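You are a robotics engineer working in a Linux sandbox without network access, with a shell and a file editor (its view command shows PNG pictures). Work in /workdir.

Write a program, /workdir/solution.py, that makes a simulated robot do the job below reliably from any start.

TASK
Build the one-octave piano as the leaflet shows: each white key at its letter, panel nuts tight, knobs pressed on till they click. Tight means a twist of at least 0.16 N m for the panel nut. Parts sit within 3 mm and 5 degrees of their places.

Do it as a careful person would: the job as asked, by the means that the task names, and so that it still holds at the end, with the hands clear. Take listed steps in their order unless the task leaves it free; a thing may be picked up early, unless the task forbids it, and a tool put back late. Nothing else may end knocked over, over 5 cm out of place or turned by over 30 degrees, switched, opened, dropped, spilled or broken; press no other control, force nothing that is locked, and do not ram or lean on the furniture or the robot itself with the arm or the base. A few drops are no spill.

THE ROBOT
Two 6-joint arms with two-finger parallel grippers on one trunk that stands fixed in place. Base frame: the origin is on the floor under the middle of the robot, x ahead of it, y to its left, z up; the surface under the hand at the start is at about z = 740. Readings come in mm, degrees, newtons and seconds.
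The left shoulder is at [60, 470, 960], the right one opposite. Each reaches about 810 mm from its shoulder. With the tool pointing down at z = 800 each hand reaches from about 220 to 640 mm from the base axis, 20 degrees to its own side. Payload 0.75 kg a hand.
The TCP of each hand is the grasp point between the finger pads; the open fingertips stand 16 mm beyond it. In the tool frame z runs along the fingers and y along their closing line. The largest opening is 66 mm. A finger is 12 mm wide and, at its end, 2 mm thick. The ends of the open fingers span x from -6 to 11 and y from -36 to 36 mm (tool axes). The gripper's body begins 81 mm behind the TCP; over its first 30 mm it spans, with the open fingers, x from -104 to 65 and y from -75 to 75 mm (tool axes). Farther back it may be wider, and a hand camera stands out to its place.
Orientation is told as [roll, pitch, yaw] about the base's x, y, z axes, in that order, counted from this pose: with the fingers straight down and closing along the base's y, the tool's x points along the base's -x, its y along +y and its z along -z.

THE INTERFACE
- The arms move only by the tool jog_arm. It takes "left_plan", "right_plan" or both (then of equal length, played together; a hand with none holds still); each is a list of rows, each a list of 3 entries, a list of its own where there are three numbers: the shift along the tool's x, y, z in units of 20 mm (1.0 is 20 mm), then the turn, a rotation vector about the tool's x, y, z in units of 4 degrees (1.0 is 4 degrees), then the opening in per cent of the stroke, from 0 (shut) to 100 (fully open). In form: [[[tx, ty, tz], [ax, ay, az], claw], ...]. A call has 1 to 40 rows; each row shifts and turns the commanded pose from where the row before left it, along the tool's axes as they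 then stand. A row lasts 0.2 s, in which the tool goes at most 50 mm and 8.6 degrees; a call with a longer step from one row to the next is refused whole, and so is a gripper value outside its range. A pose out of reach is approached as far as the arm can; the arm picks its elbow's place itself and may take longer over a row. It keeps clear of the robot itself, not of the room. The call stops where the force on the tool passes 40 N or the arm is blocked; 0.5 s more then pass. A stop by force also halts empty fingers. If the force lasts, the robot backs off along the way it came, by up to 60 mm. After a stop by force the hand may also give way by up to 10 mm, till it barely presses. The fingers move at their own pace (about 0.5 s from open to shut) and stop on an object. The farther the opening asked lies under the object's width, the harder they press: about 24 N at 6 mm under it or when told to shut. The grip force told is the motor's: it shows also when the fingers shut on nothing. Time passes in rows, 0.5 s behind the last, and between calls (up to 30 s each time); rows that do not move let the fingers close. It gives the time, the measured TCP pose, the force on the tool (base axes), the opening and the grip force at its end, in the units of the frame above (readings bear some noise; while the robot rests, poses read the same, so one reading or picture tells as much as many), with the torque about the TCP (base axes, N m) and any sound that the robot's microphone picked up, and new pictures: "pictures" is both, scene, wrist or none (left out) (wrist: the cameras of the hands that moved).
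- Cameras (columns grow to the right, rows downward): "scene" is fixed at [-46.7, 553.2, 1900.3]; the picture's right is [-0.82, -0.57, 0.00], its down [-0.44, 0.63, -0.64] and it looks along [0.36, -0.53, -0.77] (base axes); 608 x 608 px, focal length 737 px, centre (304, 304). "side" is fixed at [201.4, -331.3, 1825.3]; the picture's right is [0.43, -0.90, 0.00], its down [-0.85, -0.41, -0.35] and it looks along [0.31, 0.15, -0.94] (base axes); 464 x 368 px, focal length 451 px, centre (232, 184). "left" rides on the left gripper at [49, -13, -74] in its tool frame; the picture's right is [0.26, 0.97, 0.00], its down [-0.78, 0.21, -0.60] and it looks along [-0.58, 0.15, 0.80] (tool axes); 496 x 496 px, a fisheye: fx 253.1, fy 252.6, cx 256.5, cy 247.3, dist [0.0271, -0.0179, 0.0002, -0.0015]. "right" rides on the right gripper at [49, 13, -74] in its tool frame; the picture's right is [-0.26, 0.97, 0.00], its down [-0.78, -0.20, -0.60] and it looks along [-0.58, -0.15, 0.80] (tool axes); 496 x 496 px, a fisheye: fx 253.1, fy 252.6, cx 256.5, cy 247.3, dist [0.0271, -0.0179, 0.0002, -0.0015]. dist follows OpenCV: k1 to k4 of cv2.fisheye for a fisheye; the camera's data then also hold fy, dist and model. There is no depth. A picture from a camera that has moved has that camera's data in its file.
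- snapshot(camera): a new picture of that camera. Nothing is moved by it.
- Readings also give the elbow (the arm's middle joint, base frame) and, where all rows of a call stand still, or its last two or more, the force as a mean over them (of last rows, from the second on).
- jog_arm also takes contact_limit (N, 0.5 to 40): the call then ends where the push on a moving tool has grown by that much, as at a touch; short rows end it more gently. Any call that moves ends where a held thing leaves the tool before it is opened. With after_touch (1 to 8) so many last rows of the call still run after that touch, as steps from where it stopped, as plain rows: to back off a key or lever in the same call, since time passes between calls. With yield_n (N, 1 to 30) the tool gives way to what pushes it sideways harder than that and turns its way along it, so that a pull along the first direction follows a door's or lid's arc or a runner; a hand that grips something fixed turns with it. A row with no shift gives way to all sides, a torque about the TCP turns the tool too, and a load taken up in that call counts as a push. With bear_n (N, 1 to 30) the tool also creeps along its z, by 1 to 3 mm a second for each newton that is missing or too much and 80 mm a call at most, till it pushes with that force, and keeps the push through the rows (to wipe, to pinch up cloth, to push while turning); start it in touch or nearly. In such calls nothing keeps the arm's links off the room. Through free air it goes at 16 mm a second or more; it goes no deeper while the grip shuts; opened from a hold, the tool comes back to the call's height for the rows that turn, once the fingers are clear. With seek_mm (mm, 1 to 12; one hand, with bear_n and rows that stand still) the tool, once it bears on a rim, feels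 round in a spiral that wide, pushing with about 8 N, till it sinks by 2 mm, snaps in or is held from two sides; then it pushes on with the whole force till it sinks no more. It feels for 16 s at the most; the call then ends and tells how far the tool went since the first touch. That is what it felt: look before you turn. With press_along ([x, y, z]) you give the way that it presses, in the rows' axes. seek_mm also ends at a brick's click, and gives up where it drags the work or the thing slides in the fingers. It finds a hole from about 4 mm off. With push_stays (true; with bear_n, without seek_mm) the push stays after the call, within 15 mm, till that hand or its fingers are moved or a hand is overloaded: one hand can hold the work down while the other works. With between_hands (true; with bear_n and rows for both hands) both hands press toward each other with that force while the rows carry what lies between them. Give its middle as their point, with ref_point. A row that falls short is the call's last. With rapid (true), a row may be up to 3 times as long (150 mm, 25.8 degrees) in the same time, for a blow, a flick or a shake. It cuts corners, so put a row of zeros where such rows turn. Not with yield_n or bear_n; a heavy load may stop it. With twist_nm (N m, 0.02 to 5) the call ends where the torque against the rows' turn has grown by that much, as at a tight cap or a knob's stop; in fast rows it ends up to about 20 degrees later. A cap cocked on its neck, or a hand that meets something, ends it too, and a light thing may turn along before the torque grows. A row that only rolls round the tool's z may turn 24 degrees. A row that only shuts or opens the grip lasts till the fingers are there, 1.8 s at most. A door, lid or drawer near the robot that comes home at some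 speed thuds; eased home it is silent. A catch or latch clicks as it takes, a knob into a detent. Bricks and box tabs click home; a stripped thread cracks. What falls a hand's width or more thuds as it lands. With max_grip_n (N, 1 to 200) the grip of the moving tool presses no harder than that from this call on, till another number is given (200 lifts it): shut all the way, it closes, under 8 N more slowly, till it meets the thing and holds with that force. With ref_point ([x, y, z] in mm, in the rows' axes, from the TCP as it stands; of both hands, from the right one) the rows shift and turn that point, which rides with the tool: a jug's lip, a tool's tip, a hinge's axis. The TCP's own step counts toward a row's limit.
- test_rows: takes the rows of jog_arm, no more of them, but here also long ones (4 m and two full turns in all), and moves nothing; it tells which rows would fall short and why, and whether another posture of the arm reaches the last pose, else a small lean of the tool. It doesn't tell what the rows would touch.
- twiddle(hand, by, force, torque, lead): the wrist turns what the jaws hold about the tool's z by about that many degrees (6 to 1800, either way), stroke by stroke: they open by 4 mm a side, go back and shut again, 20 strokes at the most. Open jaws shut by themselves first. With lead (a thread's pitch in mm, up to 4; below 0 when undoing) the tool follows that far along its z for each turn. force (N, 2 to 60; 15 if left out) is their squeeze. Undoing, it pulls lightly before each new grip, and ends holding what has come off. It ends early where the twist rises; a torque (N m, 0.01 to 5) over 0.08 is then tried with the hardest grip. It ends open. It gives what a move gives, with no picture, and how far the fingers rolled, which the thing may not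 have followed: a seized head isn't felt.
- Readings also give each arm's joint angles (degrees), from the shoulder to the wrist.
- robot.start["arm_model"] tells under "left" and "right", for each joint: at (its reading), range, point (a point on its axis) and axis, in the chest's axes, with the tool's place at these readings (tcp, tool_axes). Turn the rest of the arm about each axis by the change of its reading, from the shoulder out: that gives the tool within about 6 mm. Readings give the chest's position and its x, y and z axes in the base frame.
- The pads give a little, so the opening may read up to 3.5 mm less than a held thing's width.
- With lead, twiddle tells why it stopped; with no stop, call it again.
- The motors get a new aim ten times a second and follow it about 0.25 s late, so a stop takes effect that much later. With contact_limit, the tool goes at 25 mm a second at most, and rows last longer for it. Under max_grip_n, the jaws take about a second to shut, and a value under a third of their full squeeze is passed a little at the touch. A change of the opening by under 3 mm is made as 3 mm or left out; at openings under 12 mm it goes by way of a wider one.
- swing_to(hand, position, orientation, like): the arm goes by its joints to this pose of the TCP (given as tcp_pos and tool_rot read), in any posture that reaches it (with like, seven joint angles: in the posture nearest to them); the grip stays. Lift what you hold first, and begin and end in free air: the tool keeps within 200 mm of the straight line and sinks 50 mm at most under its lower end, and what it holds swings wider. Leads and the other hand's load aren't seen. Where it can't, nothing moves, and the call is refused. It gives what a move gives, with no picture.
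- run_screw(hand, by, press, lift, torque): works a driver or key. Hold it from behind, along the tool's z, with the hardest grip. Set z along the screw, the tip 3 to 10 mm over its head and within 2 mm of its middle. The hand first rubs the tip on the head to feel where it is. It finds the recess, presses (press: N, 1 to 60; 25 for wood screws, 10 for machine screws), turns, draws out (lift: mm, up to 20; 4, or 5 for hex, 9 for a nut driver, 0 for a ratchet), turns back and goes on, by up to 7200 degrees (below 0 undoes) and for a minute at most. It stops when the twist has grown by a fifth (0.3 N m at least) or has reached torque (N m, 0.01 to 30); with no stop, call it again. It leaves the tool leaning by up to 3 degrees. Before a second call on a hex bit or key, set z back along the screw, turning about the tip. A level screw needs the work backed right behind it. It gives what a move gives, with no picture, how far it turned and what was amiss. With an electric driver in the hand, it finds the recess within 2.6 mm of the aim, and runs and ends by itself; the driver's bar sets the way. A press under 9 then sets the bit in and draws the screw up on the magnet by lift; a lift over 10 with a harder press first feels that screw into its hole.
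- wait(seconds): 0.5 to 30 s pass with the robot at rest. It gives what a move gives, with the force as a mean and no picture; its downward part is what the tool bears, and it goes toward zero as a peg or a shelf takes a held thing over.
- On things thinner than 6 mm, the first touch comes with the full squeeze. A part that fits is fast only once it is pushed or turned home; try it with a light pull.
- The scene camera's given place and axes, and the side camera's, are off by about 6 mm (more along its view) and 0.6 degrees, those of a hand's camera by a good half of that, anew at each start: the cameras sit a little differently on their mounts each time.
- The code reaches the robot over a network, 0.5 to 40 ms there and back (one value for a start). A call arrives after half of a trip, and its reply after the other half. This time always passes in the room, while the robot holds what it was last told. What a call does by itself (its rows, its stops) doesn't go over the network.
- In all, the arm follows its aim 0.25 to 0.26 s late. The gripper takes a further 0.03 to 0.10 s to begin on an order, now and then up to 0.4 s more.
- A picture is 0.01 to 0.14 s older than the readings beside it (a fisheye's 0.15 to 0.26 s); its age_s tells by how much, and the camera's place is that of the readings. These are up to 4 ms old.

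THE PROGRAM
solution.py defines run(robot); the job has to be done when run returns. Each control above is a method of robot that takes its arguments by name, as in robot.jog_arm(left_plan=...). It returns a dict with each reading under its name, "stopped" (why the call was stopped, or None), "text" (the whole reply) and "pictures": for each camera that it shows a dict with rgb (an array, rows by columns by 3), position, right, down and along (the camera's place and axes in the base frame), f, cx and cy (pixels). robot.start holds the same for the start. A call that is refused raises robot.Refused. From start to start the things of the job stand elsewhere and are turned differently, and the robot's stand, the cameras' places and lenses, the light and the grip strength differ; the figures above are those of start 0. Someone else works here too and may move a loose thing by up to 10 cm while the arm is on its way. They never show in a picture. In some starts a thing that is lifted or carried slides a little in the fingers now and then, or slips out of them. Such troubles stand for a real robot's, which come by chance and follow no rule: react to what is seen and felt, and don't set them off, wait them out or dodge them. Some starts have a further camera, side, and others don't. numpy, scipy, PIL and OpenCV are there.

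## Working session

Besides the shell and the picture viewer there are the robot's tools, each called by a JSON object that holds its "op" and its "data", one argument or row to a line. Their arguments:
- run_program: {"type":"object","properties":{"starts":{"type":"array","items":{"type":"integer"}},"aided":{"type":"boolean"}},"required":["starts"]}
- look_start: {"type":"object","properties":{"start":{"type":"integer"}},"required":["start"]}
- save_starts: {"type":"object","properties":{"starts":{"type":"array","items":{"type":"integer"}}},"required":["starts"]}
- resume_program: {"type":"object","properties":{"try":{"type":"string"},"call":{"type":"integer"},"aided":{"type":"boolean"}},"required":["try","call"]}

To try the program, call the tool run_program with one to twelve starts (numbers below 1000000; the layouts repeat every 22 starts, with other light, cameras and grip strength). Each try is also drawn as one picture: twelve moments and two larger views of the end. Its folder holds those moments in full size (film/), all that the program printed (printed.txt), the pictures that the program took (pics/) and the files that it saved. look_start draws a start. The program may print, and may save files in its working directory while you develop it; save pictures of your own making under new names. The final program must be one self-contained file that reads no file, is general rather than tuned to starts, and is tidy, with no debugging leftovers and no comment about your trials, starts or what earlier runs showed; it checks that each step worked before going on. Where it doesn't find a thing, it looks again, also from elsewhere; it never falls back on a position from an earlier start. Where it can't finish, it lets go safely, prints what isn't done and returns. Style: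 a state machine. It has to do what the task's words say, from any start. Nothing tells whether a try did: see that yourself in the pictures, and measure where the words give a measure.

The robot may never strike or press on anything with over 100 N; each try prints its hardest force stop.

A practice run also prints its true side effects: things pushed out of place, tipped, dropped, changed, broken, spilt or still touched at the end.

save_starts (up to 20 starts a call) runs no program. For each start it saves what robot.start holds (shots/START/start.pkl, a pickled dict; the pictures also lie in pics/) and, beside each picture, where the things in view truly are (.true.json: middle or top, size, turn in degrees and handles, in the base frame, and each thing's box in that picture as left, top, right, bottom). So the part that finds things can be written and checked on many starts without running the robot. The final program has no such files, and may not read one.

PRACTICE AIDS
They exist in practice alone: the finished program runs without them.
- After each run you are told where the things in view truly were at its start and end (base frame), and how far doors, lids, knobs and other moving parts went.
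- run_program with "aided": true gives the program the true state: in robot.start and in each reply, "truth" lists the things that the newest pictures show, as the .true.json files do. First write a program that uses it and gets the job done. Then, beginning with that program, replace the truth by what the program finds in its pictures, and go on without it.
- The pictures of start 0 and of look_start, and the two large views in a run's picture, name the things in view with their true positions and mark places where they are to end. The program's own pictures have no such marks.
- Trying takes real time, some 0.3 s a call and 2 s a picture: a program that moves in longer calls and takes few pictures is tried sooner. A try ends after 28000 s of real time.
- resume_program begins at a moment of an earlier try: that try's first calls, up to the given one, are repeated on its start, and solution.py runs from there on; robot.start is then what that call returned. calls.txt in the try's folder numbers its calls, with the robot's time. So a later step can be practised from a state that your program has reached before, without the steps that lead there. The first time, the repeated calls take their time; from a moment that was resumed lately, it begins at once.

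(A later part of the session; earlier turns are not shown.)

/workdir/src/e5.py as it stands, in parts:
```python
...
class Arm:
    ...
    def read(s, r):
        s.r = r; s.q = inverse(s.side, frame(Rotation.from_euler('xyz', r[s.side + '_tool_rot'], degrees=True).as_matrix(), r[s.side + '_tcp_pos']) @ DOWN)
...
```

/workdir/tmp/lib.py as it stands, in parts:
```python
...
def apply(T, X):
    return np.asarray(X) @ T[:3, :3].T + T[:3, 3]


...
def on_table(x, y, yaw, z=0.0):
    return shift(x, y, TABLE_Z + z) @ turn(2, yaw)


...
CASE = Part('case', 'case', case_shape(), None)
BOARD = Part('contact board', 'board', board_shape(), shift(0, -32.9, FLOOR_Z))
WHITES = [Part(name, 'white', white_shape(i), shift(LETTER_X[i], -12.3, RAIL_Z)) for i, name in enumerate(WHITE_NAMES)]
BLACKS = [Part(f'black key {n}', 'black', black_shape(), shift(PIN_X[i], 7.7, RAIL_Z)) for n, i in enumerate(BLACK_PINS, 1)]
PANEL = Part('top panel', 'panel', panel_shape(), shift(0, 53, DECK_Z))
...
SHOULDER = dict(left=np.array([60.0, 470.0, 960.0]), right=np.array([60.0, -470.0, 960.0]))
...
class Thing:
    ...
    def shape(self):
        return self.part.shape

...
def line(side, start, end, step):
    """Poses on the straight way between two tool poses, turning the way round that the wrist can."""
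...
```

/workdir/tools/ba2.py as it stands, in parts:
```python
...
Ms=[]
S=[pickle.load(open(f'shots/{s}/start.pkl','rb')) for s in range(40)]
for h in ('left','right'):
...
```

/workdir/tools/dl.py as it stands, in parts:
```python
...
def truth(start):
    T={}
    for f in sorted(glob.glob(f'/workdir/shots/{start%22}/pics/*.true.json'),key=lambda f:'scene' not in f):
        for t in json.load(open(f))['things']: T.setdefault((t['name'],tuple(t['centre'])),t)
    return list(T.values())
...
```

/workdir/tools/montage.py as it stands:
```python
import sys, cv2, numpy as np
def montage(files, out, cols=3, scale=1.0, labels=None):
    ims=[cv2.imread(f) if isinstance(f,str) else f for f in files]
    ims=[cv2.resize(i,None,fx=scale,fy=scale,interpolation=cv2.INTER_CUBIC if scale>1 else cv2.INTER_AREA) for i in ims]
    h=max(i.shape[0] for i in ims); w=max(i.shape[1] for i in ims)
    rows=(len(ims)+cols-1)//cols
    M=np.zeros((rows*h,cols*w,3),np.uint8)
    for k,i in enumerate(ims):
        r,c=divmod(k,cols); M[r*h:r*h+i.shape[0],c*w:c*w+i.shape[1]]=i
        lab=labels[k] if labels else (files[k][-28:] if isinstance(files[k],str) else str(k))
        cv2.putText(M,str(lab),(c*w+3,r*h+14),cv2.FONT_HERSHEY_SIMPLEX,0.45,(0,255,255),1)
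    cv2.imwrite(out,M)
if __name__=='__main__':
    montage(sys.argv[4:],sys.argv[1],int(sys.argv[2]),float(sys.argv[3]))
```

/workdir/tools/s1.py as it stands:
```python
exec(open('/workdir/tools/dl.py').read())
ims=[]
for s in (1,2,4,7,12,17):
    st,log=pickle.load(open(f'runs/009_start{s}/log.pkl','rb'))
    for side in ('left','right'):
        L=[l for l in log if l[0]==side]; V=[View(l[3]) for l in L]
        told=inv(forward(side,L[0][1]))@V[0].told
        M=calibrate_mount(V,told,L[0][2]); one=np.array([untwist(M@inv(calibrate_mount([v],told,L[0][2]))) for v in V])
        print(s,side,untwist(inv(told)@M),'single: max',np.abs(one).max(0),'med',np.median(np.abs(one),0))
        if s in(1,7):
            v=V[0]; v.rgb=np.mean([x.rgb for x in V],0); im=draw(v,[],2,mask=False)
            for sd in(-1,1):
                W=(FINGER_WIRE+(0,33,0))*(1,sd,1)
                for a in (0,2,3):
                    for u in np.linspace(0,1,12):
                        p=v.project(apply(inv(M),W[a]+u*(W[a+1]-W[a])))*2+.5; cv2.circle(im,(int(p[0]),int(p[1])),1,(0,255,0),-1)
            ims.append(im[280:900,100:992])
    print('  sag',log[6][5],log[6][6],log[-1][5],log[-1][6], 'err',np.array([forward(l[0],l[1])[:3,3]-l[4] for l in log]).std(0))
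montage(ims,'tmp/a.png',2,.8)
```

```bash
cd /workdir; cat lib/30_arm_model.py lib/40_world.py lib/50_arm.py
```

```text
# ---------------------------------------------------------------- the arm's geometry

SHOULDER = dict(left=np.array([60.0, 470.0, 960.0]), right=np.array([60.0, -470.0, 960.0]))
UPPER_ARM, FOREARM, HAND = (59.55, 0.0, 300.0), 300.0, 199.8
UPPER_LENGTH, UPPER_ANGLE = math.hypot(*UPPER_ARM), math.degrees(math.atan2(UPPER_ARM[0], UPPER_ARM[2]))
JOINT_LOW, JOINT_HIGH = np.array([-100, -60, 26, -100, 12, -160]), np.array([100, 67, 165, 100, 120, 160])


def forward(side, q):
    """The tool's pose at the six joint angles."""
    elbow = shift(*SHOULDER[side]) @ turn(2, q[0]) @ turn(1, q[1]) @ shift(*UPPER_ARM)
    return elbow @ turn(1, q[2]) @ shift(z=FOREARM) @ turn(2, q[3]) @ turn(1, q[4]) @ turn(2, q[5]) @ shift(z=HAND)


def jacobian(side, q):
    """The twists of the tool, in its own axes, for one degree of each joint."""
    back = inv(forward(side, q))
    return np.stack([untwist(back @ forward(side, q + 0.01 * e)) / 0.01 for e in np.eye(6)], 1)


def inverse(side, T):
    """The joint angles that bring the tool to each pose T, or as near as the stretched arm comes."""
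    x, y, z = np.moveaxis(T[..., :3, 3] - HAND * T[..., :3, 2] - SHOULDER[side], -1, 0)
    span = np.clip(np.sqrt(x * x + y * y + z * z), 50, UPPER_LENGTH + FOREARM - 1e-6)
    bend = np.arccos((span ** 2 - UPPER_LENGTH ** 2 - FOREARM ** 2) / (2 * UPPER_LENGTH * FOREARM))
    rise = np.arccos((span ** 2 + UPPER_LENGTH ** 2 - FOREARM ** 2) / (2 * span * UPPER_LENGTH))
    waist, shoulder = np.arctan2(y, x), np.arctan2(np.hypot(x, y), z) - rise
    M = Rotation.from_euler('ZY', np.stack([waist, shoulder + bend], -1)).inv().as_matrix() @ T[..., :3, :3]
    wrist = np.arctan2(M[..., 1, 2], M[..., 0, 2]), np.arccos(np.clip(M[..., 2, 2], -1, 1)), np.arctan2(M[..., 2, 1], -M[..., 2, 0])
    return np.degrees(np.stack([waist, shoulder, bend, *wrist], -1)) + (0, -UPPER_ANGLE, UPPER_ANGLE, 0, 0, 0)


def joint_room(side, T):
    """How far the tightest joint stays inside its working range at each pose; below 0 it is out of reach."""
    q = inverse(side, T)
    return np.minimum(q - JOINT_LOW, JOINT_HIGH - q).min(-1)


# ---------------------------------------------------------------- what is where

JOINT_DOUBT = np.array([1.0, 0.7, 0.7, 2.5, 2.5, 3.0])
STAND_DOUBT = np.array([4.5, 4.5, 3.0, 0.35, 0.35, 0.0])
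POSTURE_DOUBT = np.array([0.7, 0.7, 0.9, 0.22, 0.22, 0.12])
READING_DOUBT = np.array([0.15, 0.15, 0.12, 0.05, 0.05, 0.05])
FREE = 1e3
LYING = np.array([FREE, FREE, 0.1, 0.05, 0.05, FREE])


class Hand:
    """The true pose of a tool: the readings with steady errors of stand and joints, and a rest that changes with posture."""

    def __init__(self, side, slot, q):
        self.side, self.slot, self.q = side, slice(slot, slot + 18), q
        self.errors, self.mount, self.parent = np.zeros((3, 6)), None, None
        self.shoulder = shift(*SHOULDER[side])

    @property
    def stand(self):
        return self.shoulder @ twist(self.errors[0]) @ inv(self.shoulder)

    @property
    def pose(self):
        return self.stand @ forward(self.side, self.q + self.errors[1]) @ twist(self.errors[2])

    @property
    def camera(self):
        return self.pose @ self.mount

    def readings_for(self, T):
        return inverse(self.side, inv(self.stand) @ T @ inv(twist(self.errors[2]))) - self.errors[1]

    def freedom(self):
        return np.hstack([adjoint(inv(self.pose) @ self.shoulder), jacobian(self.side, self.q + self.errors[1]), np.eye(6)])

    def correct(self, change):
        self.errors = self.errors + change.reshape(3, 6)


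class Thing:
    """A piece of the kit, with its pose on the table, in a hand or in the case."""

    def __init__(self, part, slot):
        self.part, self.slot = part, slice(slot, slot + 6)
        self.parent, self.local, self.found = None, None, False
        self.agreement, self.edges, self.misses = 0.0, 0.0, 0
        self.letters, self.nearest = np.zeros(len(WHITES)), np.inf

    @property
    def shape(self):
        return self.part.shape

    @property
    def pose(self):
        return self.local if self.parent is None else self.parent.pose @ self.local

    def freedom(self):
        return np.eye(6)

    def correct(self, change):
        if self.local is not None:
            self.local = self.local @ twist(change)


class World:
    """One Kalman filter over the errors of both arms and the poses of all things."""

    def __init__(self, joints):
        self.hands = {side: Hand(side, 18 * i, q) for i, (side, q) in enumerate(joints.items())}
        self.things = [Thing(part, 36 + 6 * i) for i, part in enumerate([CASE, *LEAFLET])]
        self.case = self.things[0]
        self.nodes = [*self.hands.values(), *self.things]
        self.P = np.diag(np.r_[np.tile(np.r_[STAND_DOUBT, JOINT_DOUBT, POSTURE_DOUBT], 2), np.zeros(6 * len(self.things))] ** 2)

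    def thing(self, part):
        return next(t for t in self.things if t.part.name == part.name)

    # ---- the filter

    def sway(self, node):
        """How the state's errors move a hand or thing, as a twist of the base frame."""
        S = np.zeros((6, len(self.P)))
        while node is not None:
            S[:, node.slot] = adjoint(node.pose) @ node.freedom()
            node = node.parent
        return S

    def relative(self, thing, other_sway):
        return adjoint(inv(thing.pose)) @ (self.sway(thing) - other_sway)

    def correct(self, change):
        for node in self.nodes:
            node.correct(change[node.slot])

    def save(self):
        return self.P.copy(), [dict(vars(node)) for node in self.nodes]

    def restore(self, saved):
        self.P = saved[0].copy()
        for node, fields in zip(self.nodes, saved[1]):
            vars(node).update(fields)

    def gain(self, H, information):
        return self.P @ H.T @ np.linalg.inv(np.eye(len(H)) + information @ H @ self.P @ H.T)

    def shrink(self, H, information):
        self.P = self.P - self.gain(H, information) @ information @ H @ self.P
        self.P = (self.P + self.P.T) / 2

    def tell(self, thing, pose, sigma, against=None):
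        """Take in that a thing has this pose, to sigma in its own axes, against a hand, a thing or the table."""
        information, total = np.diag(1 / np.square(sigma)), np.zeros(len(self.P))
        for _ in range(3):
            H = self.relative(thing, self.sway(against))
            error = untwist(inv(thing.pose) @ (pose if against is None else against.pose @ pose))
            change = self.gain(H, information) @ information @ (error + H @ total) - total
            self.correct(change)
            total += change
        self.shrink(H, information)

    def loosen(self, thing, sigma):
        self.P[thing.slot, thing.slot] += np.diag(np.square(sigma))

    def put(self, thing, pose, sigma, parent=None):
        """Forget what was known of a thing's pose and begin anew."""
        self.P[thing.slot, :] = self.P[:, thing.slot] = 0
        thing.parent, thing.local = parent, pose if parent is None else inv(parent.pose) @ pose
        thing.found, thing.misses = True, 0
        self.loosen(thing, sigma)

    def attach(self, thing, parent):
        """From now on the thing moves with this hand or thing, or lies still."""
        A = np.eye(len(self.P))
        A[thing.slot] = self.relative(thing, self.sway(parent))
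        self.P = A @ self.P @ A.T
        thing.parent, thing.local = parent, thing.pose if parent is None else inv(parent.pose) @ thing.pose

    def moved(self, hand, q):
        step = untwist(inv(forward(hand.side, hand.q)) @ forward(hand.side, q))
        keep, rest = math.exp(-norm(step[:3]) / 120 - norm(step[3:]) / 30), slice(hand.slot.stop - 6, hand.slot.stop)
        hand.q, hand.errors = q, hand.errors * [[1], [1], [keep]]
        self.P[rest, :] *= keep
        self.P[:, rest] *= keep
        self.P[rest, rest] += np.diag((1 - keep ** 2) * POSTURE_DOUBT ** 2 + READING_DOUBT ** 2)

    # ---- pictures

    def scene(self, hand, things):
        back = inv(hand.camera)
        return [(t.shape, back @ t.pose) for t in things]

    def others(self, hand, thing=None):
        return self.scene(hand, [t for t in self.things if t.found and t is not thing])

    def observe(self, hand, view):
        """Take in a picture, from other guesses too if the camera's place is doubtful; True if the picture fits."""
        before, best, rng = self.save(), (-1.0, None), np.random.default_rng(0)
        guess, (variance, axes) = np.zeros(len(self.P)), np.linalg.eigh(self.P)
        for _ in range(14):
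            quality, doubtful = self.refine(hand, view, guess)
            if not doubtful or quality > 0.62:
                return quality > 0.4
            best = max(best, (quality, self.save()), key=lambda b: b[0])
            self.restore(before)
            guess = axes @ (np.sqrt(np.abs(variance)) * rng.normal(size=len(guess)))
        if best[0] > 0.5:
            self.restore(best[1])
        return best[0] > 0.5

    def refine(self, hand, view, guess):
        """Fit all found things to a picture.  Give the share of edges that agree, and whether most began far off."""
        things, total, doubtful = [t for t in self.things if t.found], guess.copy(), None
        self.correct(guess)
        for t in self.things:
            t.agreement = t.edges = 0.0
        for (scale, reach), finer in zip((*STAGES, (1, 2.5)), (10, 4, 0, 0)):
            scene, sway, last = self.scene(hand, things), self.sway(hand), reach < 3
            H = np.array([self.relative(t, sway) for t in things])
            distance = np.array([max(norm(apply(T, shape.middle)), 80) for shape, T in scene])
            variance = np.einsum('tij,tij->ti', H @ self.P, H) * [[1] * 3 + [math.radians(t.shape.radius) ** 2] * 3 for t in things]
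            doubt = 2 * np.sqrt(np.abs(variance.sum(1))) * view.focal[0] / distance
            which = [i for i, t in enumerate(things) if doubt[i] >= finer and distance[i] < 520 and not (last and t.agreement < 0.3)]
            doubtful = doubt[distance < 520].min(initial=np.inf) > 10 if doubtful is None else doubtful
            if not which:
                continue
            probes = Probes(view, scene, which, scale, reach, learn=last)
            stack, change = H[which].reshape(-1, len(self.P)), np.zeros(len(self.P))
            for spread in spreads(scale, reach):
                found, w = probes.nearest((probes.slope * (H @ change)[probes.thing]).sum(1), spread)
                blocks = [self.evidence(probes, i, found, w / scale ** 2, distance[i]) for i in which]
                information = block_diag(*[b[:, :6] for b in blocks])
                pull = np.concatenate([b[:, 6] for b in blocks])
                change = self.gain(stack, information) @ (pull + information @ stack @ total) - total
            if last:
                self.shrink(stack, information)
            elif scale == 1:
                at = (probes.slope * (H @ change)[probes.thing]).sum(1)
                for i in which:
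                    things[i].agreement, things[i].edges = probes.agreement(at, i)
            self.correct(change)
            total += change
        return sum(t.agreement * t.edges for t in things) / (sum(t.edges for t in things) + 10), doubtful

    @staticmethod
    def evidence(probes, i, found, w, distance):
        """Information matrix and pull of one thing's edges, held to what the shape's own errors allow."""
        mine = probes.thing == i
        J = probes.slope[mine]
        block = (J.T * w[mine]) @ np.c_[J, found[mine]] * 5 / (1 + probes.strength[mine].sum() / 30)
        floor = np.array([0.05 + 0.0015 * distance] * 3 + [0.08] * 3) ** 2
        return np.linalg.solve(np.eye(6) + block[:, :6] * floor, block)

    def find_case(self, hand, view):
        """Find the case in a picture whose camera is known only roughly; True if that worked."""
        before = self.save()
        for (x, y, yaw), half in itertools.product(TopView(view, hand.camera, [], 20).candidates(CASE.shape, 2, 0.3), (0, 180)):
            self.put(self.case, on_table(x, y, yaw + half), (15, 15, 0.05, 0.02, 0.02, 4))
            if self.observe(hand, view) and self.case.agreement > 0.58 and self.case.edges > 150:
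                return True
            self.restore(before)
        return False

    def search(self, hand, view):
        """Look through a picture for the things that are missing; True if any turned up."""
        news, tops = False, {}
        for kind in dict.fromkeys(t.part.kind for t in self.things if not t.found):
            missing = [t for t in self.things if t.part.kind == kind and not t.found]
            z = BATTEN_HEIGHT if kind == 'panel' else 0
            height = 22 if kind in ('case', 'panel') else 10
            if height not in tops:
                tops[height] = TopView(view, hand.camera, self.others(hand), height)
            for x, y, yaw in tops[height].candidates(missing[0].shape, len(missing) + 2):
                best = self.examine(hand, view, missing[0].part, on_table(x, y, yaw, z)) if missing else None
                if best and best[0].kind == kind:
                    part, pose = best
                    thing = next((t for t in missing if t.part is part), missing[0])
                    missing.remove(thing)
                    self.put(thing, pose @ shift(tail_x(part) - tail_x(thing.part)), (3, 3, 0.05, 0.02, 0.02, 2))
                    thing.letters, thing.nearest = np.zeros(len(WHITES)), np.inf
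                    self.read_letter(hand, view, thing)
                    news, tops = True, {}
        return news

    def examine(self, hand, view, part, guess):
        """The part and pose that a place in the picture shows, or None."""
        camera, others, best = hand.camera, self.others(hand), (0.0, None, None)
        variants = [WHITES[i] for i in (0, 1, 2, 7)] if part.kind == 'white' else [NUTS[0], *KNOBS] if part.shape.round else [part]
        for variant, half in itertools.product(variants, (0,) if part.shape.round else (0, 180)):
            start = inv(camera) @ guess @ turn(2, half) @ shift(-0.7 * tail_x(variant))
            T, agreement, edges = fit(view, variant.shape, start, (5, 7, 0.5, 0.2, 0.2, 5), others, scatter=True)
            lo, hi = variant.shape.lo - 4, variant.shape.hi + 4
            score = agreement + likeness(view, variant.shape, T, (lo[0], hi[0], lo[1], hi[1], min(hi[2] - 4, 12)), others)
            if edges > 0.5 * variant.shape.radius * 200 / norm(T[:3, 3]) and score > best[0]:
                best = score, variant, camera @ T
        if best[0] < 1.2:
            return None
        return best[1], on_table(*best[2][:2, 3], yaw_of(best[2]), guess[2, 3] - TABLE_Z)

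    def read_letter(self, hand, view, thing):
        """Weigh the letters that a loose white key may bear, and share them out anew among the loose keys."""
        if thing.part.kind != 'white':
            return
        T, others, scores = inv(hand.camera) @ thing.pose, self.others(hand, thing), []
        distance = norm(apply(T, (0, -50, KEY_HEIGHT)))
        for part in WHITES:
            fitted, agreement, _ = fit(view, part.shape, T @ shift(tail_x(thing.part) - tail_x(part)), (1, 1.5, 0.5, 0.2, 0.2, 1), others)
            scores.append(agreement + likeness(view, part.shape, fitted, (-9, 9, -60, -42, KEY_HEIGHT), others))
        thing.letters += (np.array(scores) - max(scores)) * (200 / distance) ** 2
        thing.nearest = min(thing.nearest, distance)
        loose = [t for t in self.things if t.part.kind == 'white' and t.parent is None]
        parts = [t.part for t in loose]
        votes = [[t.letters[WHITE_NAMES.index(p.name)] * t.found for p in parts] for t in loose]
        for t, k in zip(loose, linear_sum_assignment(votes, maximize=True)[1]):
            if t.found and parts[k] is not t.part:
                t.local = t.local @ shift(tail_x(t.part) - tail_x(parts[k]))
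                self.loosen(t, (1.5, 0.5, 0, 0, 0, 1))
            t.part = parts[k]


# ---------------------------------------------------------------- moving an arm

class Trouble(Exception):
    """A step did not work."""


def line(side, start, end, step):
    """Poses on the straight way between two tool poses, turning the way round that the wrist can."""
    D = Rotation.from_matrix(end[:3, :3] @ start[:3, :3].T)
    change = inverse(side, end) - inverse(side, start)
    spin = math.degrees(2 * math.atan2(*D.as_quat()[2:]))
    spin += 360 * round((change[0] - change[5] - spin) / 360)
    swing = untwist(turn(2, -spin) @ frame(D.as_matrix()))
    n = int(max(norm(end[:3, 3] - start[:3, 3]) / step, math.hypot(spin, norm(swing)) / min(5.0, step / 3))) + 1
    return [frame((turn(2, u * spin) @ twist(u * swing) @ start)[:3, :3], start[:3, 3] + u * (end[:3, 3] - start[:3, 3]))
            for u in np.arange(1, n + 1) / n]


class Arm:
    """Drives one soft arm to true poses.  It aims beyond each joint's sag and friction, and learns both."""
    FULL_GAP = 66.0

    def __init__(self, robot, world, side):
        self.robot, self.world, self.side, self.hand = robot, world, side, world.hands[side]
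        self.sag = np.array([0.0, -0.35, 0.0, 0.0, -0.2, 0.0])
        self.friction = np.array([0.13, 0.85, 0.45, 0.12, 0.1, 0.1])
        self.opening, self.reply = self.FULL_GAP, robot.start
        self.aim, self.aim_known = self.reading(robot.start, side), False

    @staticmethod
    def reading(reply, side):
        return frame(Rotation.from_euler('xyz', reply[side + '_tool_rot'], degrees=True).as_matrix(), reply[side + '_tcp_pos']) @ DOWN

    @property
    def pose(self):
        return self.hand.pose

    @property
    def gap(self):
        return self.reply[self.side + '_finger_gap']

    def call(self, control, **arguments):
        self.reply = getattr(self.robot, control)(**arguments)
        self.world.moved(self.hand, inverse(self.side, self.reading(self.reply, self.side)))
        return self.reply

    def lose_aim(self):
        """After a call that steered by itself, the commanded pose can only be guessed."""
        self.aim, self.aim_known = forward(self.side, self.hand.q + self.sag), False

    def regain_aim(self):
        if not self.aim_known:
            self.aim, self.aim_known = forward(self.side, self.hand.q + self.sag), True
            angles = Rotation.from_matrix((self.aim @ DOWN)[:3, :3]).as_euler('xyz', degrees=True)
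            self.call('swing_to', hand=self.side, position=self.aim[:3, 3].tolist(), orientation=angles.tolist(),
                      like=list(self.reply[self.side + '_joint angles']))

    def send(self, aims, picture=False, **options):
        """Play commanded poses as rows; True if they all ran."""
        rows = []
        for aim in aims:
            step = untwist(inv(self.aim) @ aim)
            n = int(max(norm(step[:3]) / 48, norm(step[3:]) / 8.3)) + 1
            for k in range(n):
                step = untwist(inv(self.aim) @ aim) / (n - k)
                rows.append([(step[:3] / 20).tolist(), (step[3:] / 4).tolist(), float(100 * self.opening / self.FULL_GAP)])
                self.aim = self.aim @ twist(step)
        while rows:
            batch, rows = rows[:40], rows[40:]
            self.call('jog_arm', **{self.side + '_plan': batch}, pictures='wrist' if picture and not rows else 'none', **options)
            if self.reply['stopped']:
                self.lose_aim()
                return False
        return True

    def follow(self, poses, picture=False, free=True):
        """Lead the tool through true poses.  In free air, where it comes to rest teaches sag and friction."""
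        q = np.vstack([self.hand.q, self.hand.readings_for(np.array(poses))])
        way = np.clip((q[1:] - q[np.maximum(np.arange(len(poses)) - 1, 0)]) / 0.04, -1, 1)
        aims = [forward(self.side, v) for v in q[1:] + self.sag + way * self.friction]
        if not self.send(aims + aims[-1:] * (3 if picture else 1), picture):
            raise Trouble(f'the {self.side} arm was stopped ({self.reply["stopped"]})')
        if free:
            short = np.clip(q[-1] - self.hand.q, -0.6, 0.6) * (np.abs(way[-1]) > 0.9) * (1, 1, 1, 0.4, 0.4, 0.4)
            self.sag += 0.45 * short
            self.friction = np.clip(self.friction + 0.25 * short * way[-1], 0.04, (0.4, 1.4, 0.9, 0.3, 0.3, 0.3))

    def move(self, *goals, step=20.0, picture=False, free=True):
        """Go straight from goal to goal, slowing down before the last."""
        poses = [self.pose]
        for goal in goals:
            poses += line(self.side, poses[-1], goal, step)
        last = untwist(inv(poses[-1]) @ poses[-2])
        if norm(last[:3]) > 5 or norm(last[3:]) > 1.5:
            poses[-1:-1] = [poses[-1] @ twist(u * last) for u in (0.35, 0.08)]
        self.follow(poses[1:], picture, free)

    def stay(self, rows=3, picture=False):
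        self.send([self.aim] * rows, picture)

    def set_opening(self, opening, picture=False):
        self.opening = min(opening, self.FULL_GAP)
        self.stay(6, picture)

    def view(self):
        """The newest picture of this hand."""
        pictures = self.reply['pictures'] if self.side in self.reply['pictures'] else self.robot.snapshot(camera=self.side)['pictures']
        return View(pictures[self.side])
```

```bash
cd /workdir; cat src/s1.py tools/dl.py tools/s2.py; ls start0/pics shots/0 shots/0/pics; cat start0/pics/000_scene.true.json 2>/dev/null | head -c 1500
```

```text
import pickle
SURVEY = dict(right=[(380,-170,950),(470,-200,930),(480,-380,920),(500,-540,920),(310,-520,920),(290,-340,920),(280,-150,920)],
              left=[(380,70,950),(470,130,930),(480,290,920),(310,250,920),(280,60,920)])
def run(robot):
    world = World({s: inverse(s, Arm.reading(robot.start, s)) for s in SHOULDER}); arms = {s: Arm(robot, world, s) for s in SHOULDER}
    log = []
    for a in arms.values(): a.regain_aim()
    arms['left'].move(shift(300, 400, 1000) @ DOWN, step=30)
    for side in ('right', 'left'):
        a = arms[side]
        for p in SURVEY[side]:
            a.move(shift(*p) @ DOWN, step=30, picture=True); log.append((side, a.hand.q, a.gap, a.reply['pictures'][side], p, a.sag.copy(), a.friction.copy()))
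        if side == 'right': a.move(shift(300, -450, 1000) @ DOWN, step=30)
    pickle.dump((robot.start, log), open('log.pkl', 'wb'))
import glob, pickle, sys, time, json, os
os.environ.setdefault('OPENBLAS_NUM_THREADS','1')
_src=''.join(open(f).read() for f in sorted(glob.glob('/workdir/lib/*.py')))
open('/workdir/tmp/lib.py','w').write(_src)
exec(compile(_src,'/workdir/tmp/lib.py','exec'))
np.set_printoptions(suppress=True,linewidth=220,precision=2)
sys.path.insert(0,'/workdir/tools')
from montage import montage
def truth(start):
    T={}
    for f in sorted(glob.glob(f'/workdir/shots/{start%22}/pics/*.true.json'),key=lambda f:'scene' not in f):
        for t in json.load(open(f))['things']: T.setdefault((t['name'],tuple(t['centre'])),t)
    return list(T.values())
def draw(view, scene, S=1, box=None, gamma=0.7, mask=True):
    im=(255*(np.clip(view.rgb[:,:,::-1],0,255)/255)**gamma).astype(np.uint8)
    im=cv2.resize(im,None,fx=S,fy=S,interpolation=cv2.INTER_CUBIC)
    if mask:
        m=cv2.resize(view.free,None,fx=S,fy=S,interpolation=cv2.INTER_NEAREST); cs,_=cv2.findContours(m,cv2.RETR_LIST,cv2.CHAIN_APPROX_NONE); cv2.drawContours(im,cs,-1,(255,120,0),1)
    if scene:
      pr=Probes(view,scene,range(len(scene)),1,4)
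      if len(pr.uv):
        sh,w=pr.nearest(np.zeros(len(pr.uv)),3.0); q=w/(pr.strength+1e-9)*(1+(sh/1.8)**2)**2
        for uv,s,w,st in zip(pr.uv,sh,q,pr.strength):
            if st<0.05: continue
            c=(0,255,0) if (w>0.3 and abs(s)<0.6) else (0,255,255) if (w>.3 and abs(s)<1.3) else (0,0,255) if w>0.3 else (255,0,255)
            p=((uv+.5)*S-.5)
            cv2.circle(im,(int(round(p[0]*8)),int(round(p[1]*8))),4 if S<2 else 7,c,-1,cv2.LINE_AA,3)
    if box is not None: im=im[int(box[1]*S):int(box[3]*S),int(box[0]*S):int(box[2]*S)]
    return im
exec(open('/workdir/tools/dl.py').read())
def report(world,s):
    Tr=truth(s); out=[]; c=[c for c in Tr if c['name']=='piano case'][0]; G=np.eye(4)
    for t in world.things:
        if not t.found: out.append(t.part.name+' MISSING'); continue
        p=t.pose; nm={'case':'piano case','board':'contact board','white':'white piano key','black':'black piano key','panel':'top panel'}.get(t.part.kind)
        if t.part.name=='wide key C': nm='wide piano key'
        if nm is None: out.append('%s(%.0f,%.0f)'%(t.part.name,*p[:2,3])); continue
        C=[c for c in Tr if c['name']==nm]; d=[norm(np.array(c['centre'][:2])-p[:2,3]) for c in C]; k=int(np.argmin(d))
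        dy=(yaw_of(p)-C[k]['yaw']+180)%360-180
        bad=d[k]>12 or abs(dy)>2.5 or (nm=='white piano key' and len(C)==7 and WHITE_NAMES[k]!=t.part.name)
        if bad: out.append('%s BAD %.1f %.1f k%d (%.0f,%.0f)'%(t.part.name,d[k],dy,k,*p[:2,3]))
    print(s,'; '.join(out))
def survey(s,run='009',show=False,verbose=False):
    st,log=pickle.load(open(f'runs/{run}_start{s}/log.pkl','rb'))
    world=World({sd:inverse(sd,Arm.reading(st,sd)) for sd in SHOULDER}); ims=[]; t0=time.process_time(); tt=np.zeros(3)
    for side in ('right','left'):
        L=[l for l in log if l[0]==side]; V=[View(l[3]) for l in L]; h=world.hands[side]
        h.mount=calibrate_mount(V,inv(forward(side,L[0][1]))@V[0].told,L[0][2]); ok=False
        for l,v in zip(L,V):
            v.hide_hand(h.mount,l[2]); world.moved(h,l[1]); t=time.process_time()
            ok=world.observe(h,v) if world.case.found else world.find_case(h,v); tt[1]+=time.process_time()-t; t=time.process_time()
            if not ok: print('no fit',side,l[4]); ims.append(draw(v,world.others(h))); continue
            if world.search(h,v): world.observe(h,v)
            tt[2]+=time.process_time()-t
            if verbose: print(side,' '.join('%s %.2f/%d'%(t.part.name.replace(' key','').replace('key ',''),t.agreement,t.edges) for t in world.things if t.edges>5))
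            if show: ims.append(draw(v,world.others(h)))
        if verbose: print(h.errors.ravel())
    print('time',tt); report(world,s)
    if show: montage(ims[int(os.environ.get('FROM',0)):],'tmp/a.png',3,1)
    return world
if __name__=='__main__':
    for s in map(int,sys.argv[1:]): w=survey(s,show=True,verbose=len(sys.argv)==2)
shots/0:
pics
start.pkl

shots/0/pics:
000_left.json
000_left.png
000_left.true.json
000_right.json
000_right.png
000_right.true.json
000_scene.json
000_scene.png
000_scene.true.json
000_side.json
000_side.png
000_side.true.json

start0/pics:
000_left.json
000_left.png
000_right.json
000_right.png
000_scene.json
000_scene.png
000_side.json
000_side.png
```

View /workdir/start0/pics/000_scene.png

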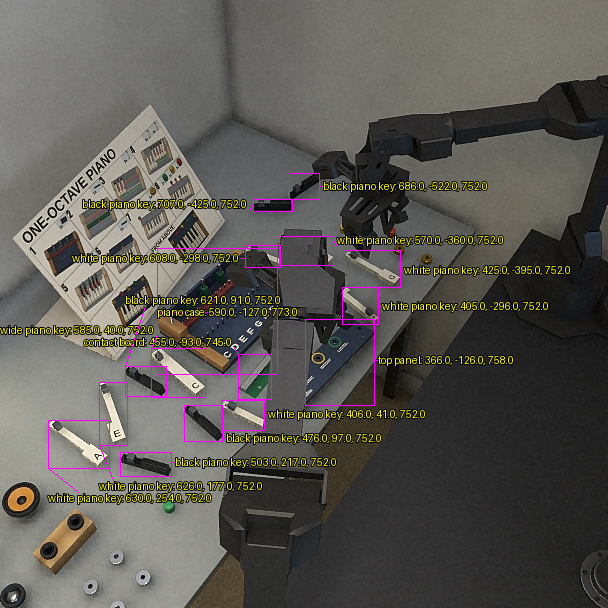

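```bash
cd /workdir; cat tools/plot.py; cat tools/montage.py; python - <<'E'
exec(open('tools/dl.py').read())
for s in range(22):
    T=truth(s)
    out=[]
    for nm in ('piano case','contact board','top panel'):
        for t in T:
            if t['name']==nm: out.append('%s(%.0f,%.0f,%.0f)'%(nm[:5],*t['centre'][:2],t['yaw']))
    print(s,' '.join(out))
print(truth(0)[0])
E
```

```text
import cv2,numpy as np
def plot(series,w=480,h=330,title=''):
    im=np.full((h,w,3),255,np.uint8); X=np.concatenate([s[0] for s in series]); Y=np.concatenate([s[1] for s in series])
    x0,x1,y0,y1=X.min(),X.max()+1e-9,Y.min(),Y.max()+1e-9; f=lambda x,y:(int(35+(x-x0)/(x1-x0)*(w-45)),int(h-20-(y-y0)/(y1-y0)*(h-35)))
    for v in np.linspace(0,1,5):
        cv2.line(im,f(x0,y0+v*(y1-y0)),f(x1,y0+v*(y1-y0)),(225,225,225)); cv2.putText(im,'%.2f'%(y0+v*(y1-y0)),(0,f(x0,y0+v*(y1-y0))[1]),0,.35,0); cv2.putText(im,'%.2f'%(x0+v*(x1-x0)),(f(x0+v*(x1-x0),0)[0]-14,h-5),0,.35,0)
    for (x,y),c in zip(series,[(200,0,0),(0,0,220),(0,150,0),(0,140,200),(150,0,150),(0,0,0)]):
        p=[f(*v) for v in zip(x,y)]; cv2.polylines(im,[np.array(p)],False,c,1,cv2.LINE_AA)
        for q in p: cv2.circle(im,q,2,c,-1)
    cv2.putText(im,title,(50,14),0,.45,0); return im
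import sys, cv2, numpy as np
def montage(files, out, cols=3, scale=1.0, labels=None):
    ims=[cv2.imread(f) if isinstance(f,str) else f for f in files]
    ims=[cv2.resize(i,None,fx=scale,fy=scale,interpolation=cv2.INTER_CUBIC if scale>1 else cv2.INTER_AREA) for i in ims]
    h=max(i.shape[0] for i in ims); w=max(i.shape[1] for i in ims)
    rows=(len(ims)+cols-1)//cols
    M=np.zeros((rows*h,cols*w,3),np.uint8)
    for k,i in enumerate(ims):
        r,c=divmod(k,cols); M[r*h:r*h+i.shape[0],c*w:c*w+i.shape[1]]=i
        lab=labels[k] if labels else (files[k][-28:] if isinstance(files[k],str) else str(k))
        cv2.putText(M,str(lab),(c*w+3,r*h+14),cv2.FONT_HERSHEY_SIMPLEX,0.45,(0,255,255),1)
    cv2.imwrite(out,M)
if __name__=='__main__':
    montage(sys.argv[4:],sys.argv[1],int(sys.argv[2]),float(sys.argv[3]))
0 piano(590,-127,-92) conta(455,-93,-88) top p(366,-126,-95)
1 piano(523,-177,-94) conta(383,-210,-90) top p(298,-206,-86)
2 piano(572,-159,-87) conta(395,-126,-93) top p(303,-132,-92)
3 piano(636,-152,-93) conta(482,-124,-96) top p(359,-169,-94)
4 piano(574,-155,-95) conta(422,-157,-93) top p(316,-128,-94)
5 piano(618,-128,-96) conta(460,-186,-87) top p(367,-164,-99)
6 piano(628,-118,-91) conta(498,-181,-94) top p(364,-117,-81)
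7 piano(591,-201,-90) conta(401,-196,-84) top p(322,-174,-90)
8 piano(539,-140,-90) conta(399,-130,-84) top p(315,-158,-94)
9 piano(530,-150,-85) conta(395,-124,-90) top p(302,-153,-83)
10 piano(620,-125,-89) conta(467,-131,-84) top p(367,-137,-94)
11 piano(612,-119,-84) conta(449,-130,-99) top p(350,-169,-87)
12 piano(615,-140,89) conta(463,-135,-83) top p(356,-166,-78)
13 piano(557,-152,-85) conta(398,-171,-91) top p(312,-123,-82)
14 piano(565,-138,-83) conta(412,-101,-97) top p(307,-134,-78)
15 piano(609,-145,-98) conta(460,-193,-95) top p(365,-159,-87)
16 piano(557,-187,-102) conta(390,-192,85) top p(315,-196,-90)
17 piano(610,-117,86) conta(455,-136,99) top p(349,-130,-90)
18 piano(593,-129,82) conta(456,-150,-91) top p(371,-151,-98)
19 piano(600,-135,-96) conta(461,-180,-87) top p(349,-158,-94)
20 piano(552,-115,-88) conta(402,-91,-88) top p(308,-115,-92)
21 piano(558,-128,-82) conta(402,-105,-89) top p(316,-124,-93)
{'name': 'piano case', 'centre': [590.0, -127.0, 773.0], 'size': [236.0, 164.0, 66.0], 'yaw': -92.0, 'tilt': 0, 'foot_top_z': [740.0, 806.0], 'box': [157, 248, 277, 374]}
```

```bash
cd /workdir; ls tmp pics | head -80; ls runs/009_start1 runs/009_start1/* | head -60; cat runs/009_start1/calls.txt | head -20
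```

```text
pics:

tmp:
a.png
b.png
c3.pkl
c4.pkl
casefit.pkl
finger.pkl
k1.pkl
k5.pkl
lib.py
m.png
m1.pkl
m1.png
m2.png
s4.pkl
runs/009_start1/calls.txt
runs/009_start1/film.png
runs/009_start1/log.pkl
runs/009_start1/printed.txt
runs/009_start1/solution.py

runs/009_start1:
calls.txt
film
film.png
log.pkl
pics
printed.txt
solution.py

runs/009_start1/film:
00_0s.png
01_6s.png
02_6s.png
03_11s.png
04_16s.png
05_22s.png
06_22s.png
07_29s.png
08_35s.png
09_40s.png
10_40s.png
11_43s.png

runs/009_start1/pics:
000_left.json
000_left.png
000_right.json
000_right.png
000_scene.json
000_scene.png
000_side.json
000_side.png
005_right.json
005_right.png
006_right.json
006_right.png
008_right.json
008_right.png
009_right.json
009_right.png
011_right.json
011_right.png
012_right.json
012_right.png
014_right.json
014_right.png
017_left.json
017_left.png
018_left.json
018_left.png
020_left.json
020_left.png
021_left.json
021_left.png
1 0.8 s swing_to
2 1.6 s swing_to
3 5.5 s jog_arm
4 8.5 s jog_arm
5 10.8 s jog_arm
6 13.6 s jog_arm
7 16.4 s jog_arm
8 19.3 s jog_arm
9 22.3 s jog_arm
10 25.2 s jog_arm
11 28.6 s jog_arm
12 32.5 s jog_arm
13 34.9 s jog_arm
14 37.7 s jog_arm
15 40.5 s jog_arm
16 43.4 s jog_arm
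```

```bash
cd /workdir; cat > tools/lay.py <<'E'
exec(open('/workdir/tools/dl.py').read())
def tworld(s):
    """list of (part,pose) from truth"""
    T=truth(s); out=[]; wi=0; bi=0
    seen=set()
    sc=json.load(open(f'/workdir/shots/{s%22}/pics/000_scene.true.json'))['things']
    for t in T:
        n=t['name']; x,y=t['centre'][:2]
        if n=='piano case': out.append((CASE,on_table(x,y,t['yaw'])))
        elif n=='contact board': out.append((BOARD,on_table(x,y,t['yaw'])))
        elif n=='top panel': out.append((PANEL,on_table(x,y,t['yaw'],14)))
        elif n=='wide piano key': out.append((WHITES[7],on_table(x,y,t['yaw'])))
        elif n=='white piano key': out.append((WHITES[min(wi,6)],on_table(x,y,t['yaw']))); wi+=1
        elif n=='black piano key': out.append((BLACKS[min(bi,4)],on_table(x,y,t['yaw']))); bi+=1
    return out
def topmap(items,k=0.5,extra=()):
    im=np.full((int(620*k),int(1000*k),3),200,np.uint8)
    f=lambda p:(int((350-p[1])*k),int((800-p[0])*k))
    for s in SHOULDER.values():
        for r in (600,): cv2.circle(im,f(s),int(r*k),(150,150,255),1)
    for part,T in items:
        for b,c in zip(part.shape.boxes,part.shape.faces[5::6]):
            P=apply(T,[(b[0,i],b[1,j],0) for i,j in ((0,0),(1,0),(1,1),(0,1))])
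            cv2.fillConvexPoly(im,np.array([f(p) for p in P]),tuple(float(v)*(1.2 if part.kind=='white' else 1) for v in c[::-1]))
        if part.shape.round: cv2.circle(im,f(T[:3,3]),int(part.shape.hi[0]*k),tuple(float(v) for v in part.shape.faces[5][::-1]),-1)
        if part.kind=='white': cv2.putText(im,part.name[-1],f(apply(T,(0,-51,0))),0,.4,(0,0,255))
    for p in extra: cv2.circle(im,f(p),2,(255,0,255),-1)
    return im
if __name__=='__main__':
    montage([topmap(tworld(s),.375) for s in range(22)],'tmp/a.png',4)
E
python tools/lay.py
```

```text
(no output)
```

View /workdir/tmp/a.png

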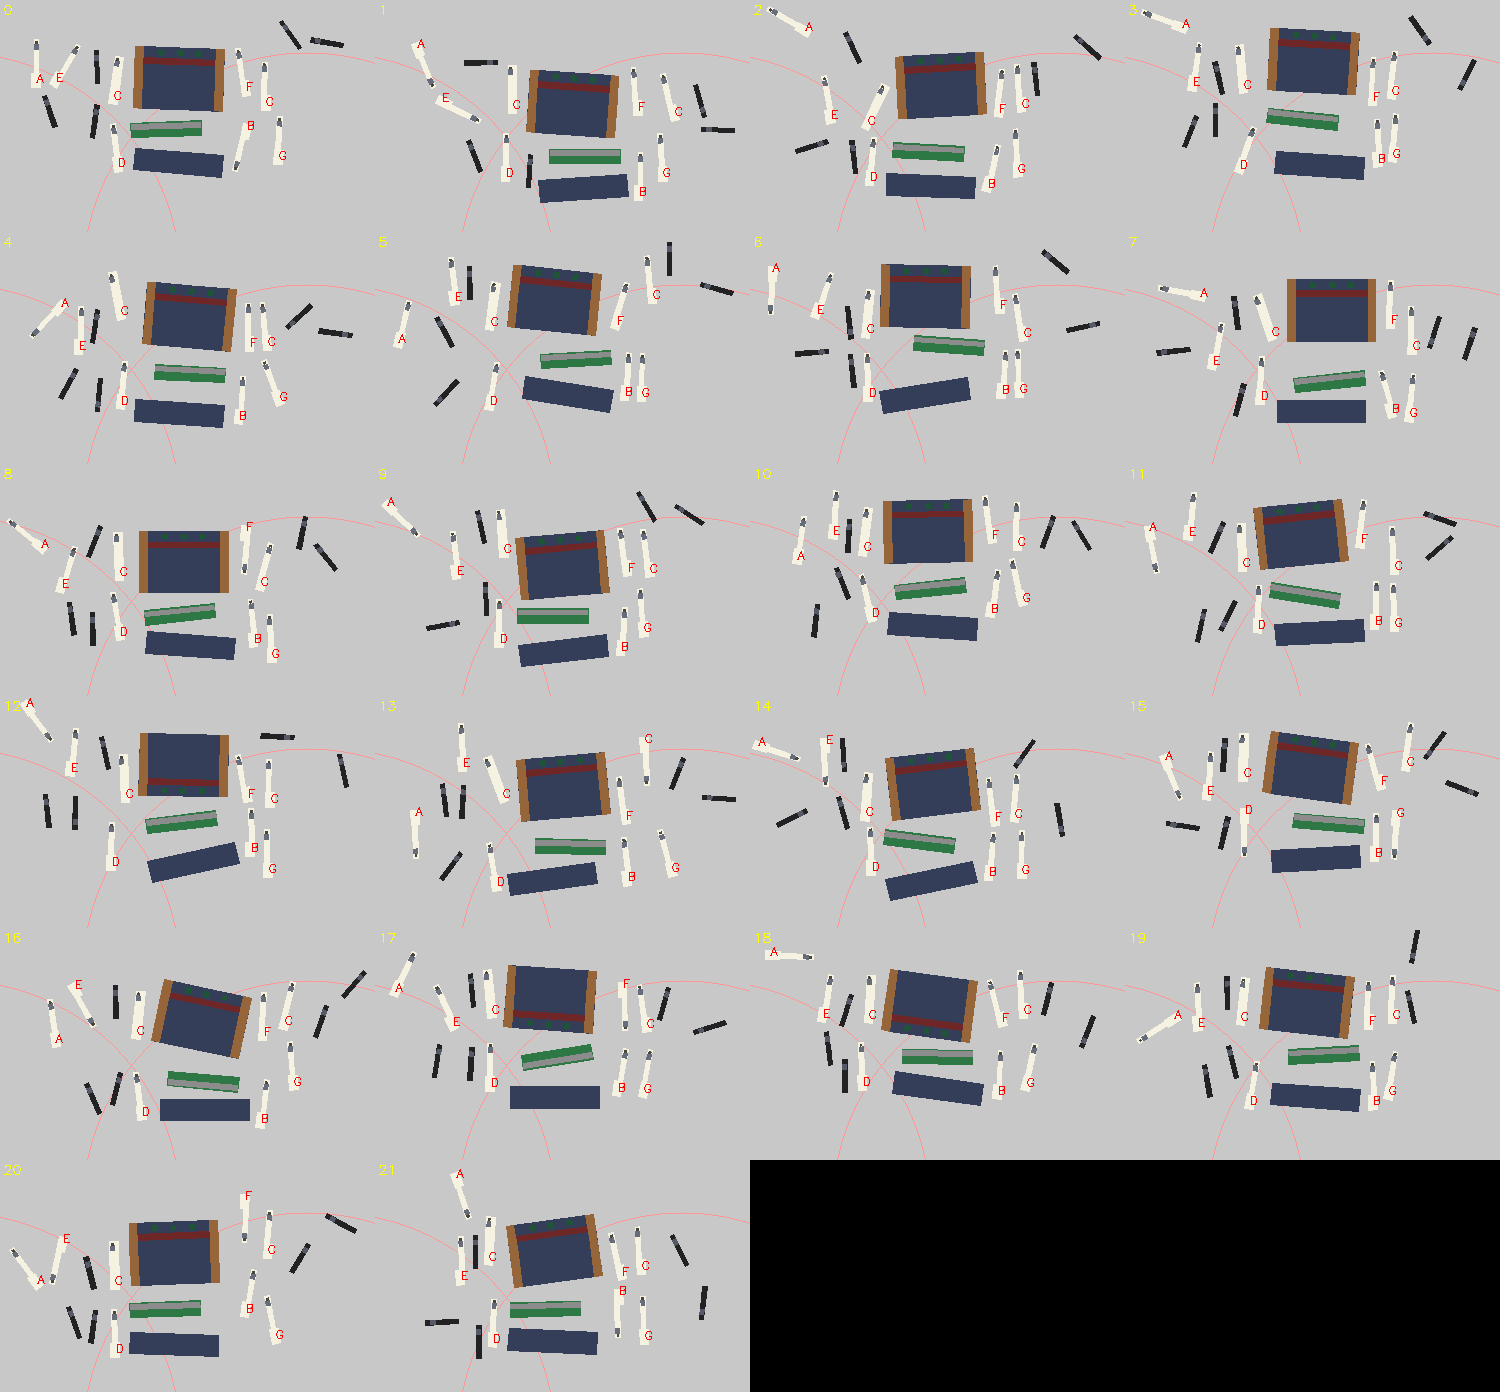

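```bash
cd /workdir; cat > tools/ortho.py <<'E'
exec(open('/workdir/tools/dl.py').read())
def ortho(s,k=0.5,cam='scene'):
    st=pickle.load(open(f'shots/{s}/start.pkl','rb')); p=st['pictures'][cam]
    xs=np.arange(950,150,-1/k); ys=np.arange(450,-750,-1/k)
    W=np.stack(np.broadcast_arrays(xs[:,None],ys[None],740.),-1)-p['position']
    z=W@np.array(p['along']); u=W@np.array(p['right'])/z*p['f']+p['cx']; v=W@np.array(p['down'])/z*p['f']+p['cy']
    im=cv2.remap(np.asarray(p['rgb'])[:,:,::-1].astype(np.uint8),u.astype(np.float32),v.astype(np.float32),cv2.INTER_CUBIC)
    im=(255*(im/255)**.75).astype(np.uint8)
    for x in (200,300,400,700,800): r=int((950-x)*k); cv2.line(im,(0,r),(im.shape[1],r),(0,255,255),1); cv2.putText(im,str(x),(0,r),0,.35,(0,0,255))
    return im
montage([ortho(s,.41) for s in (0,1,3,6,8,12,16,18,20)],'tmp/a.png',3)
E
python tools/ortho.py
```

```text
(no output)
```

View /workdir/tmp/a.png

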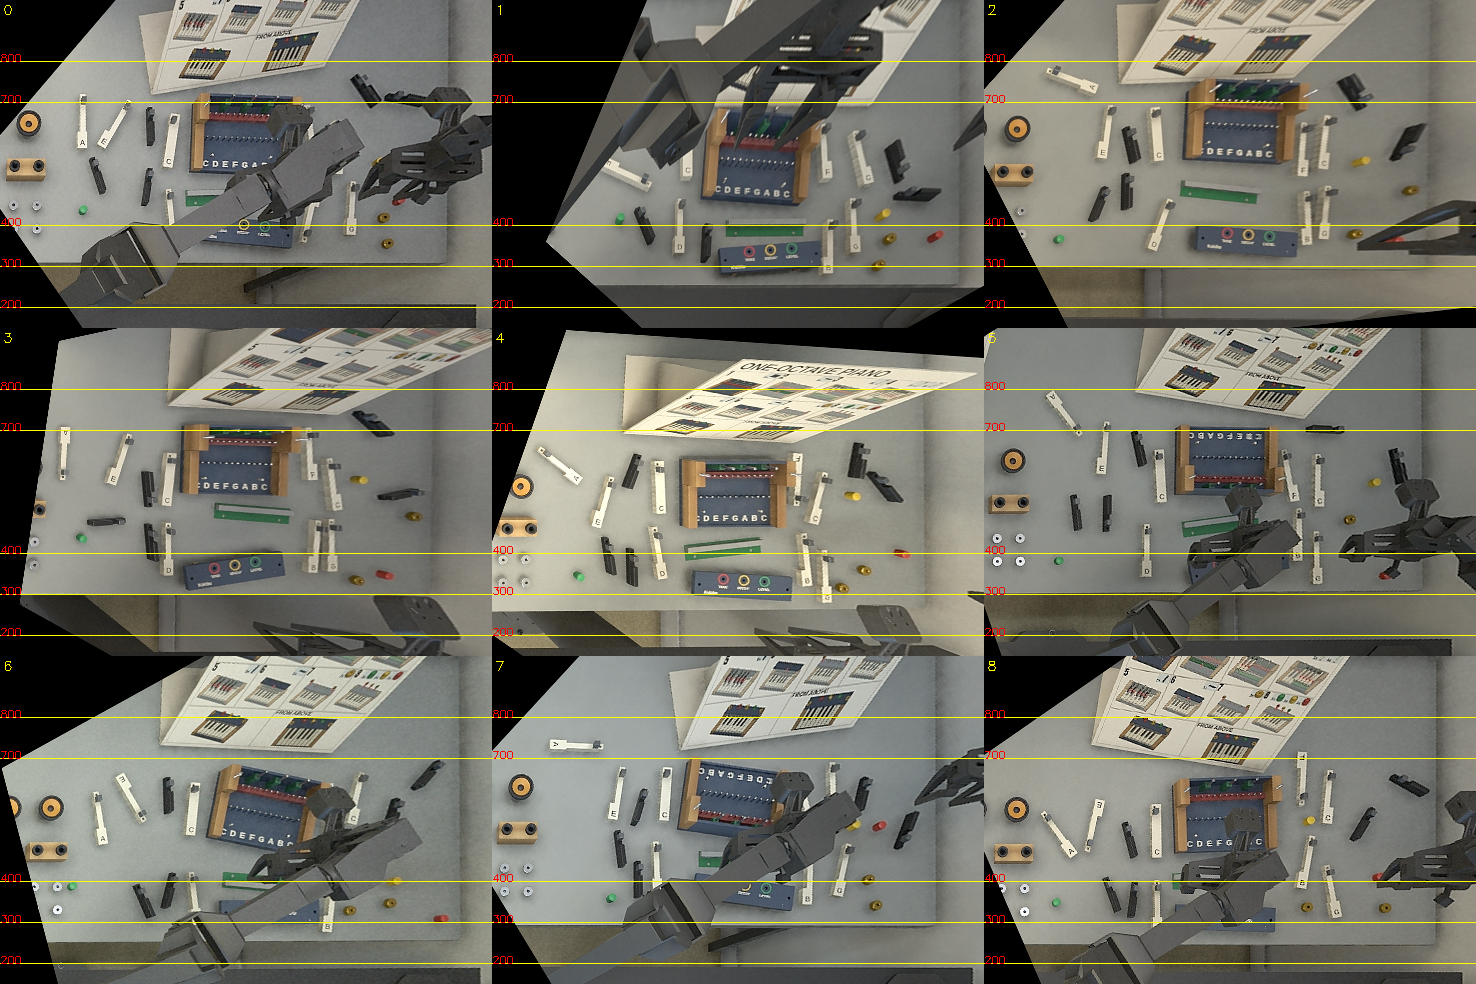

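```bash
cd /workdir; python - <<'E'
exec(open('tools/dl.py').read())
g=lambda f:(255*(cv2.imread(f)/255)**.7).astype(np.uint8)
montage([g('runs/009_start1/pics/009_right.png'),g('runs/009_start12/pics/009_right.png'),g('runs/009_start12/pics/011_right.png'),cv2.resize(g('shots/3/pics/000_scene.png'),(496,496)),cv2.resize(g('shots/8/pics/000_scene.png'),(496,496)),cv2.resize(g('shots/20/pics/000_scene.png'),(496,496))],'tmp/a.png',3)
E
```

```text
[ WARN:0@0.402] global loadsave.cpp:275 findDecoder imread_('runs/009_start12/pics/011_right.png'): can't open/read file: check file path/integrity
Traceback (most recent call last):
  File "<stdin>", line 3, in <module>
  File "<stdin>", line 2, in <lambda>
TypeError: unsupported operand type(s) for /: 'NoneType' and 'int'
```

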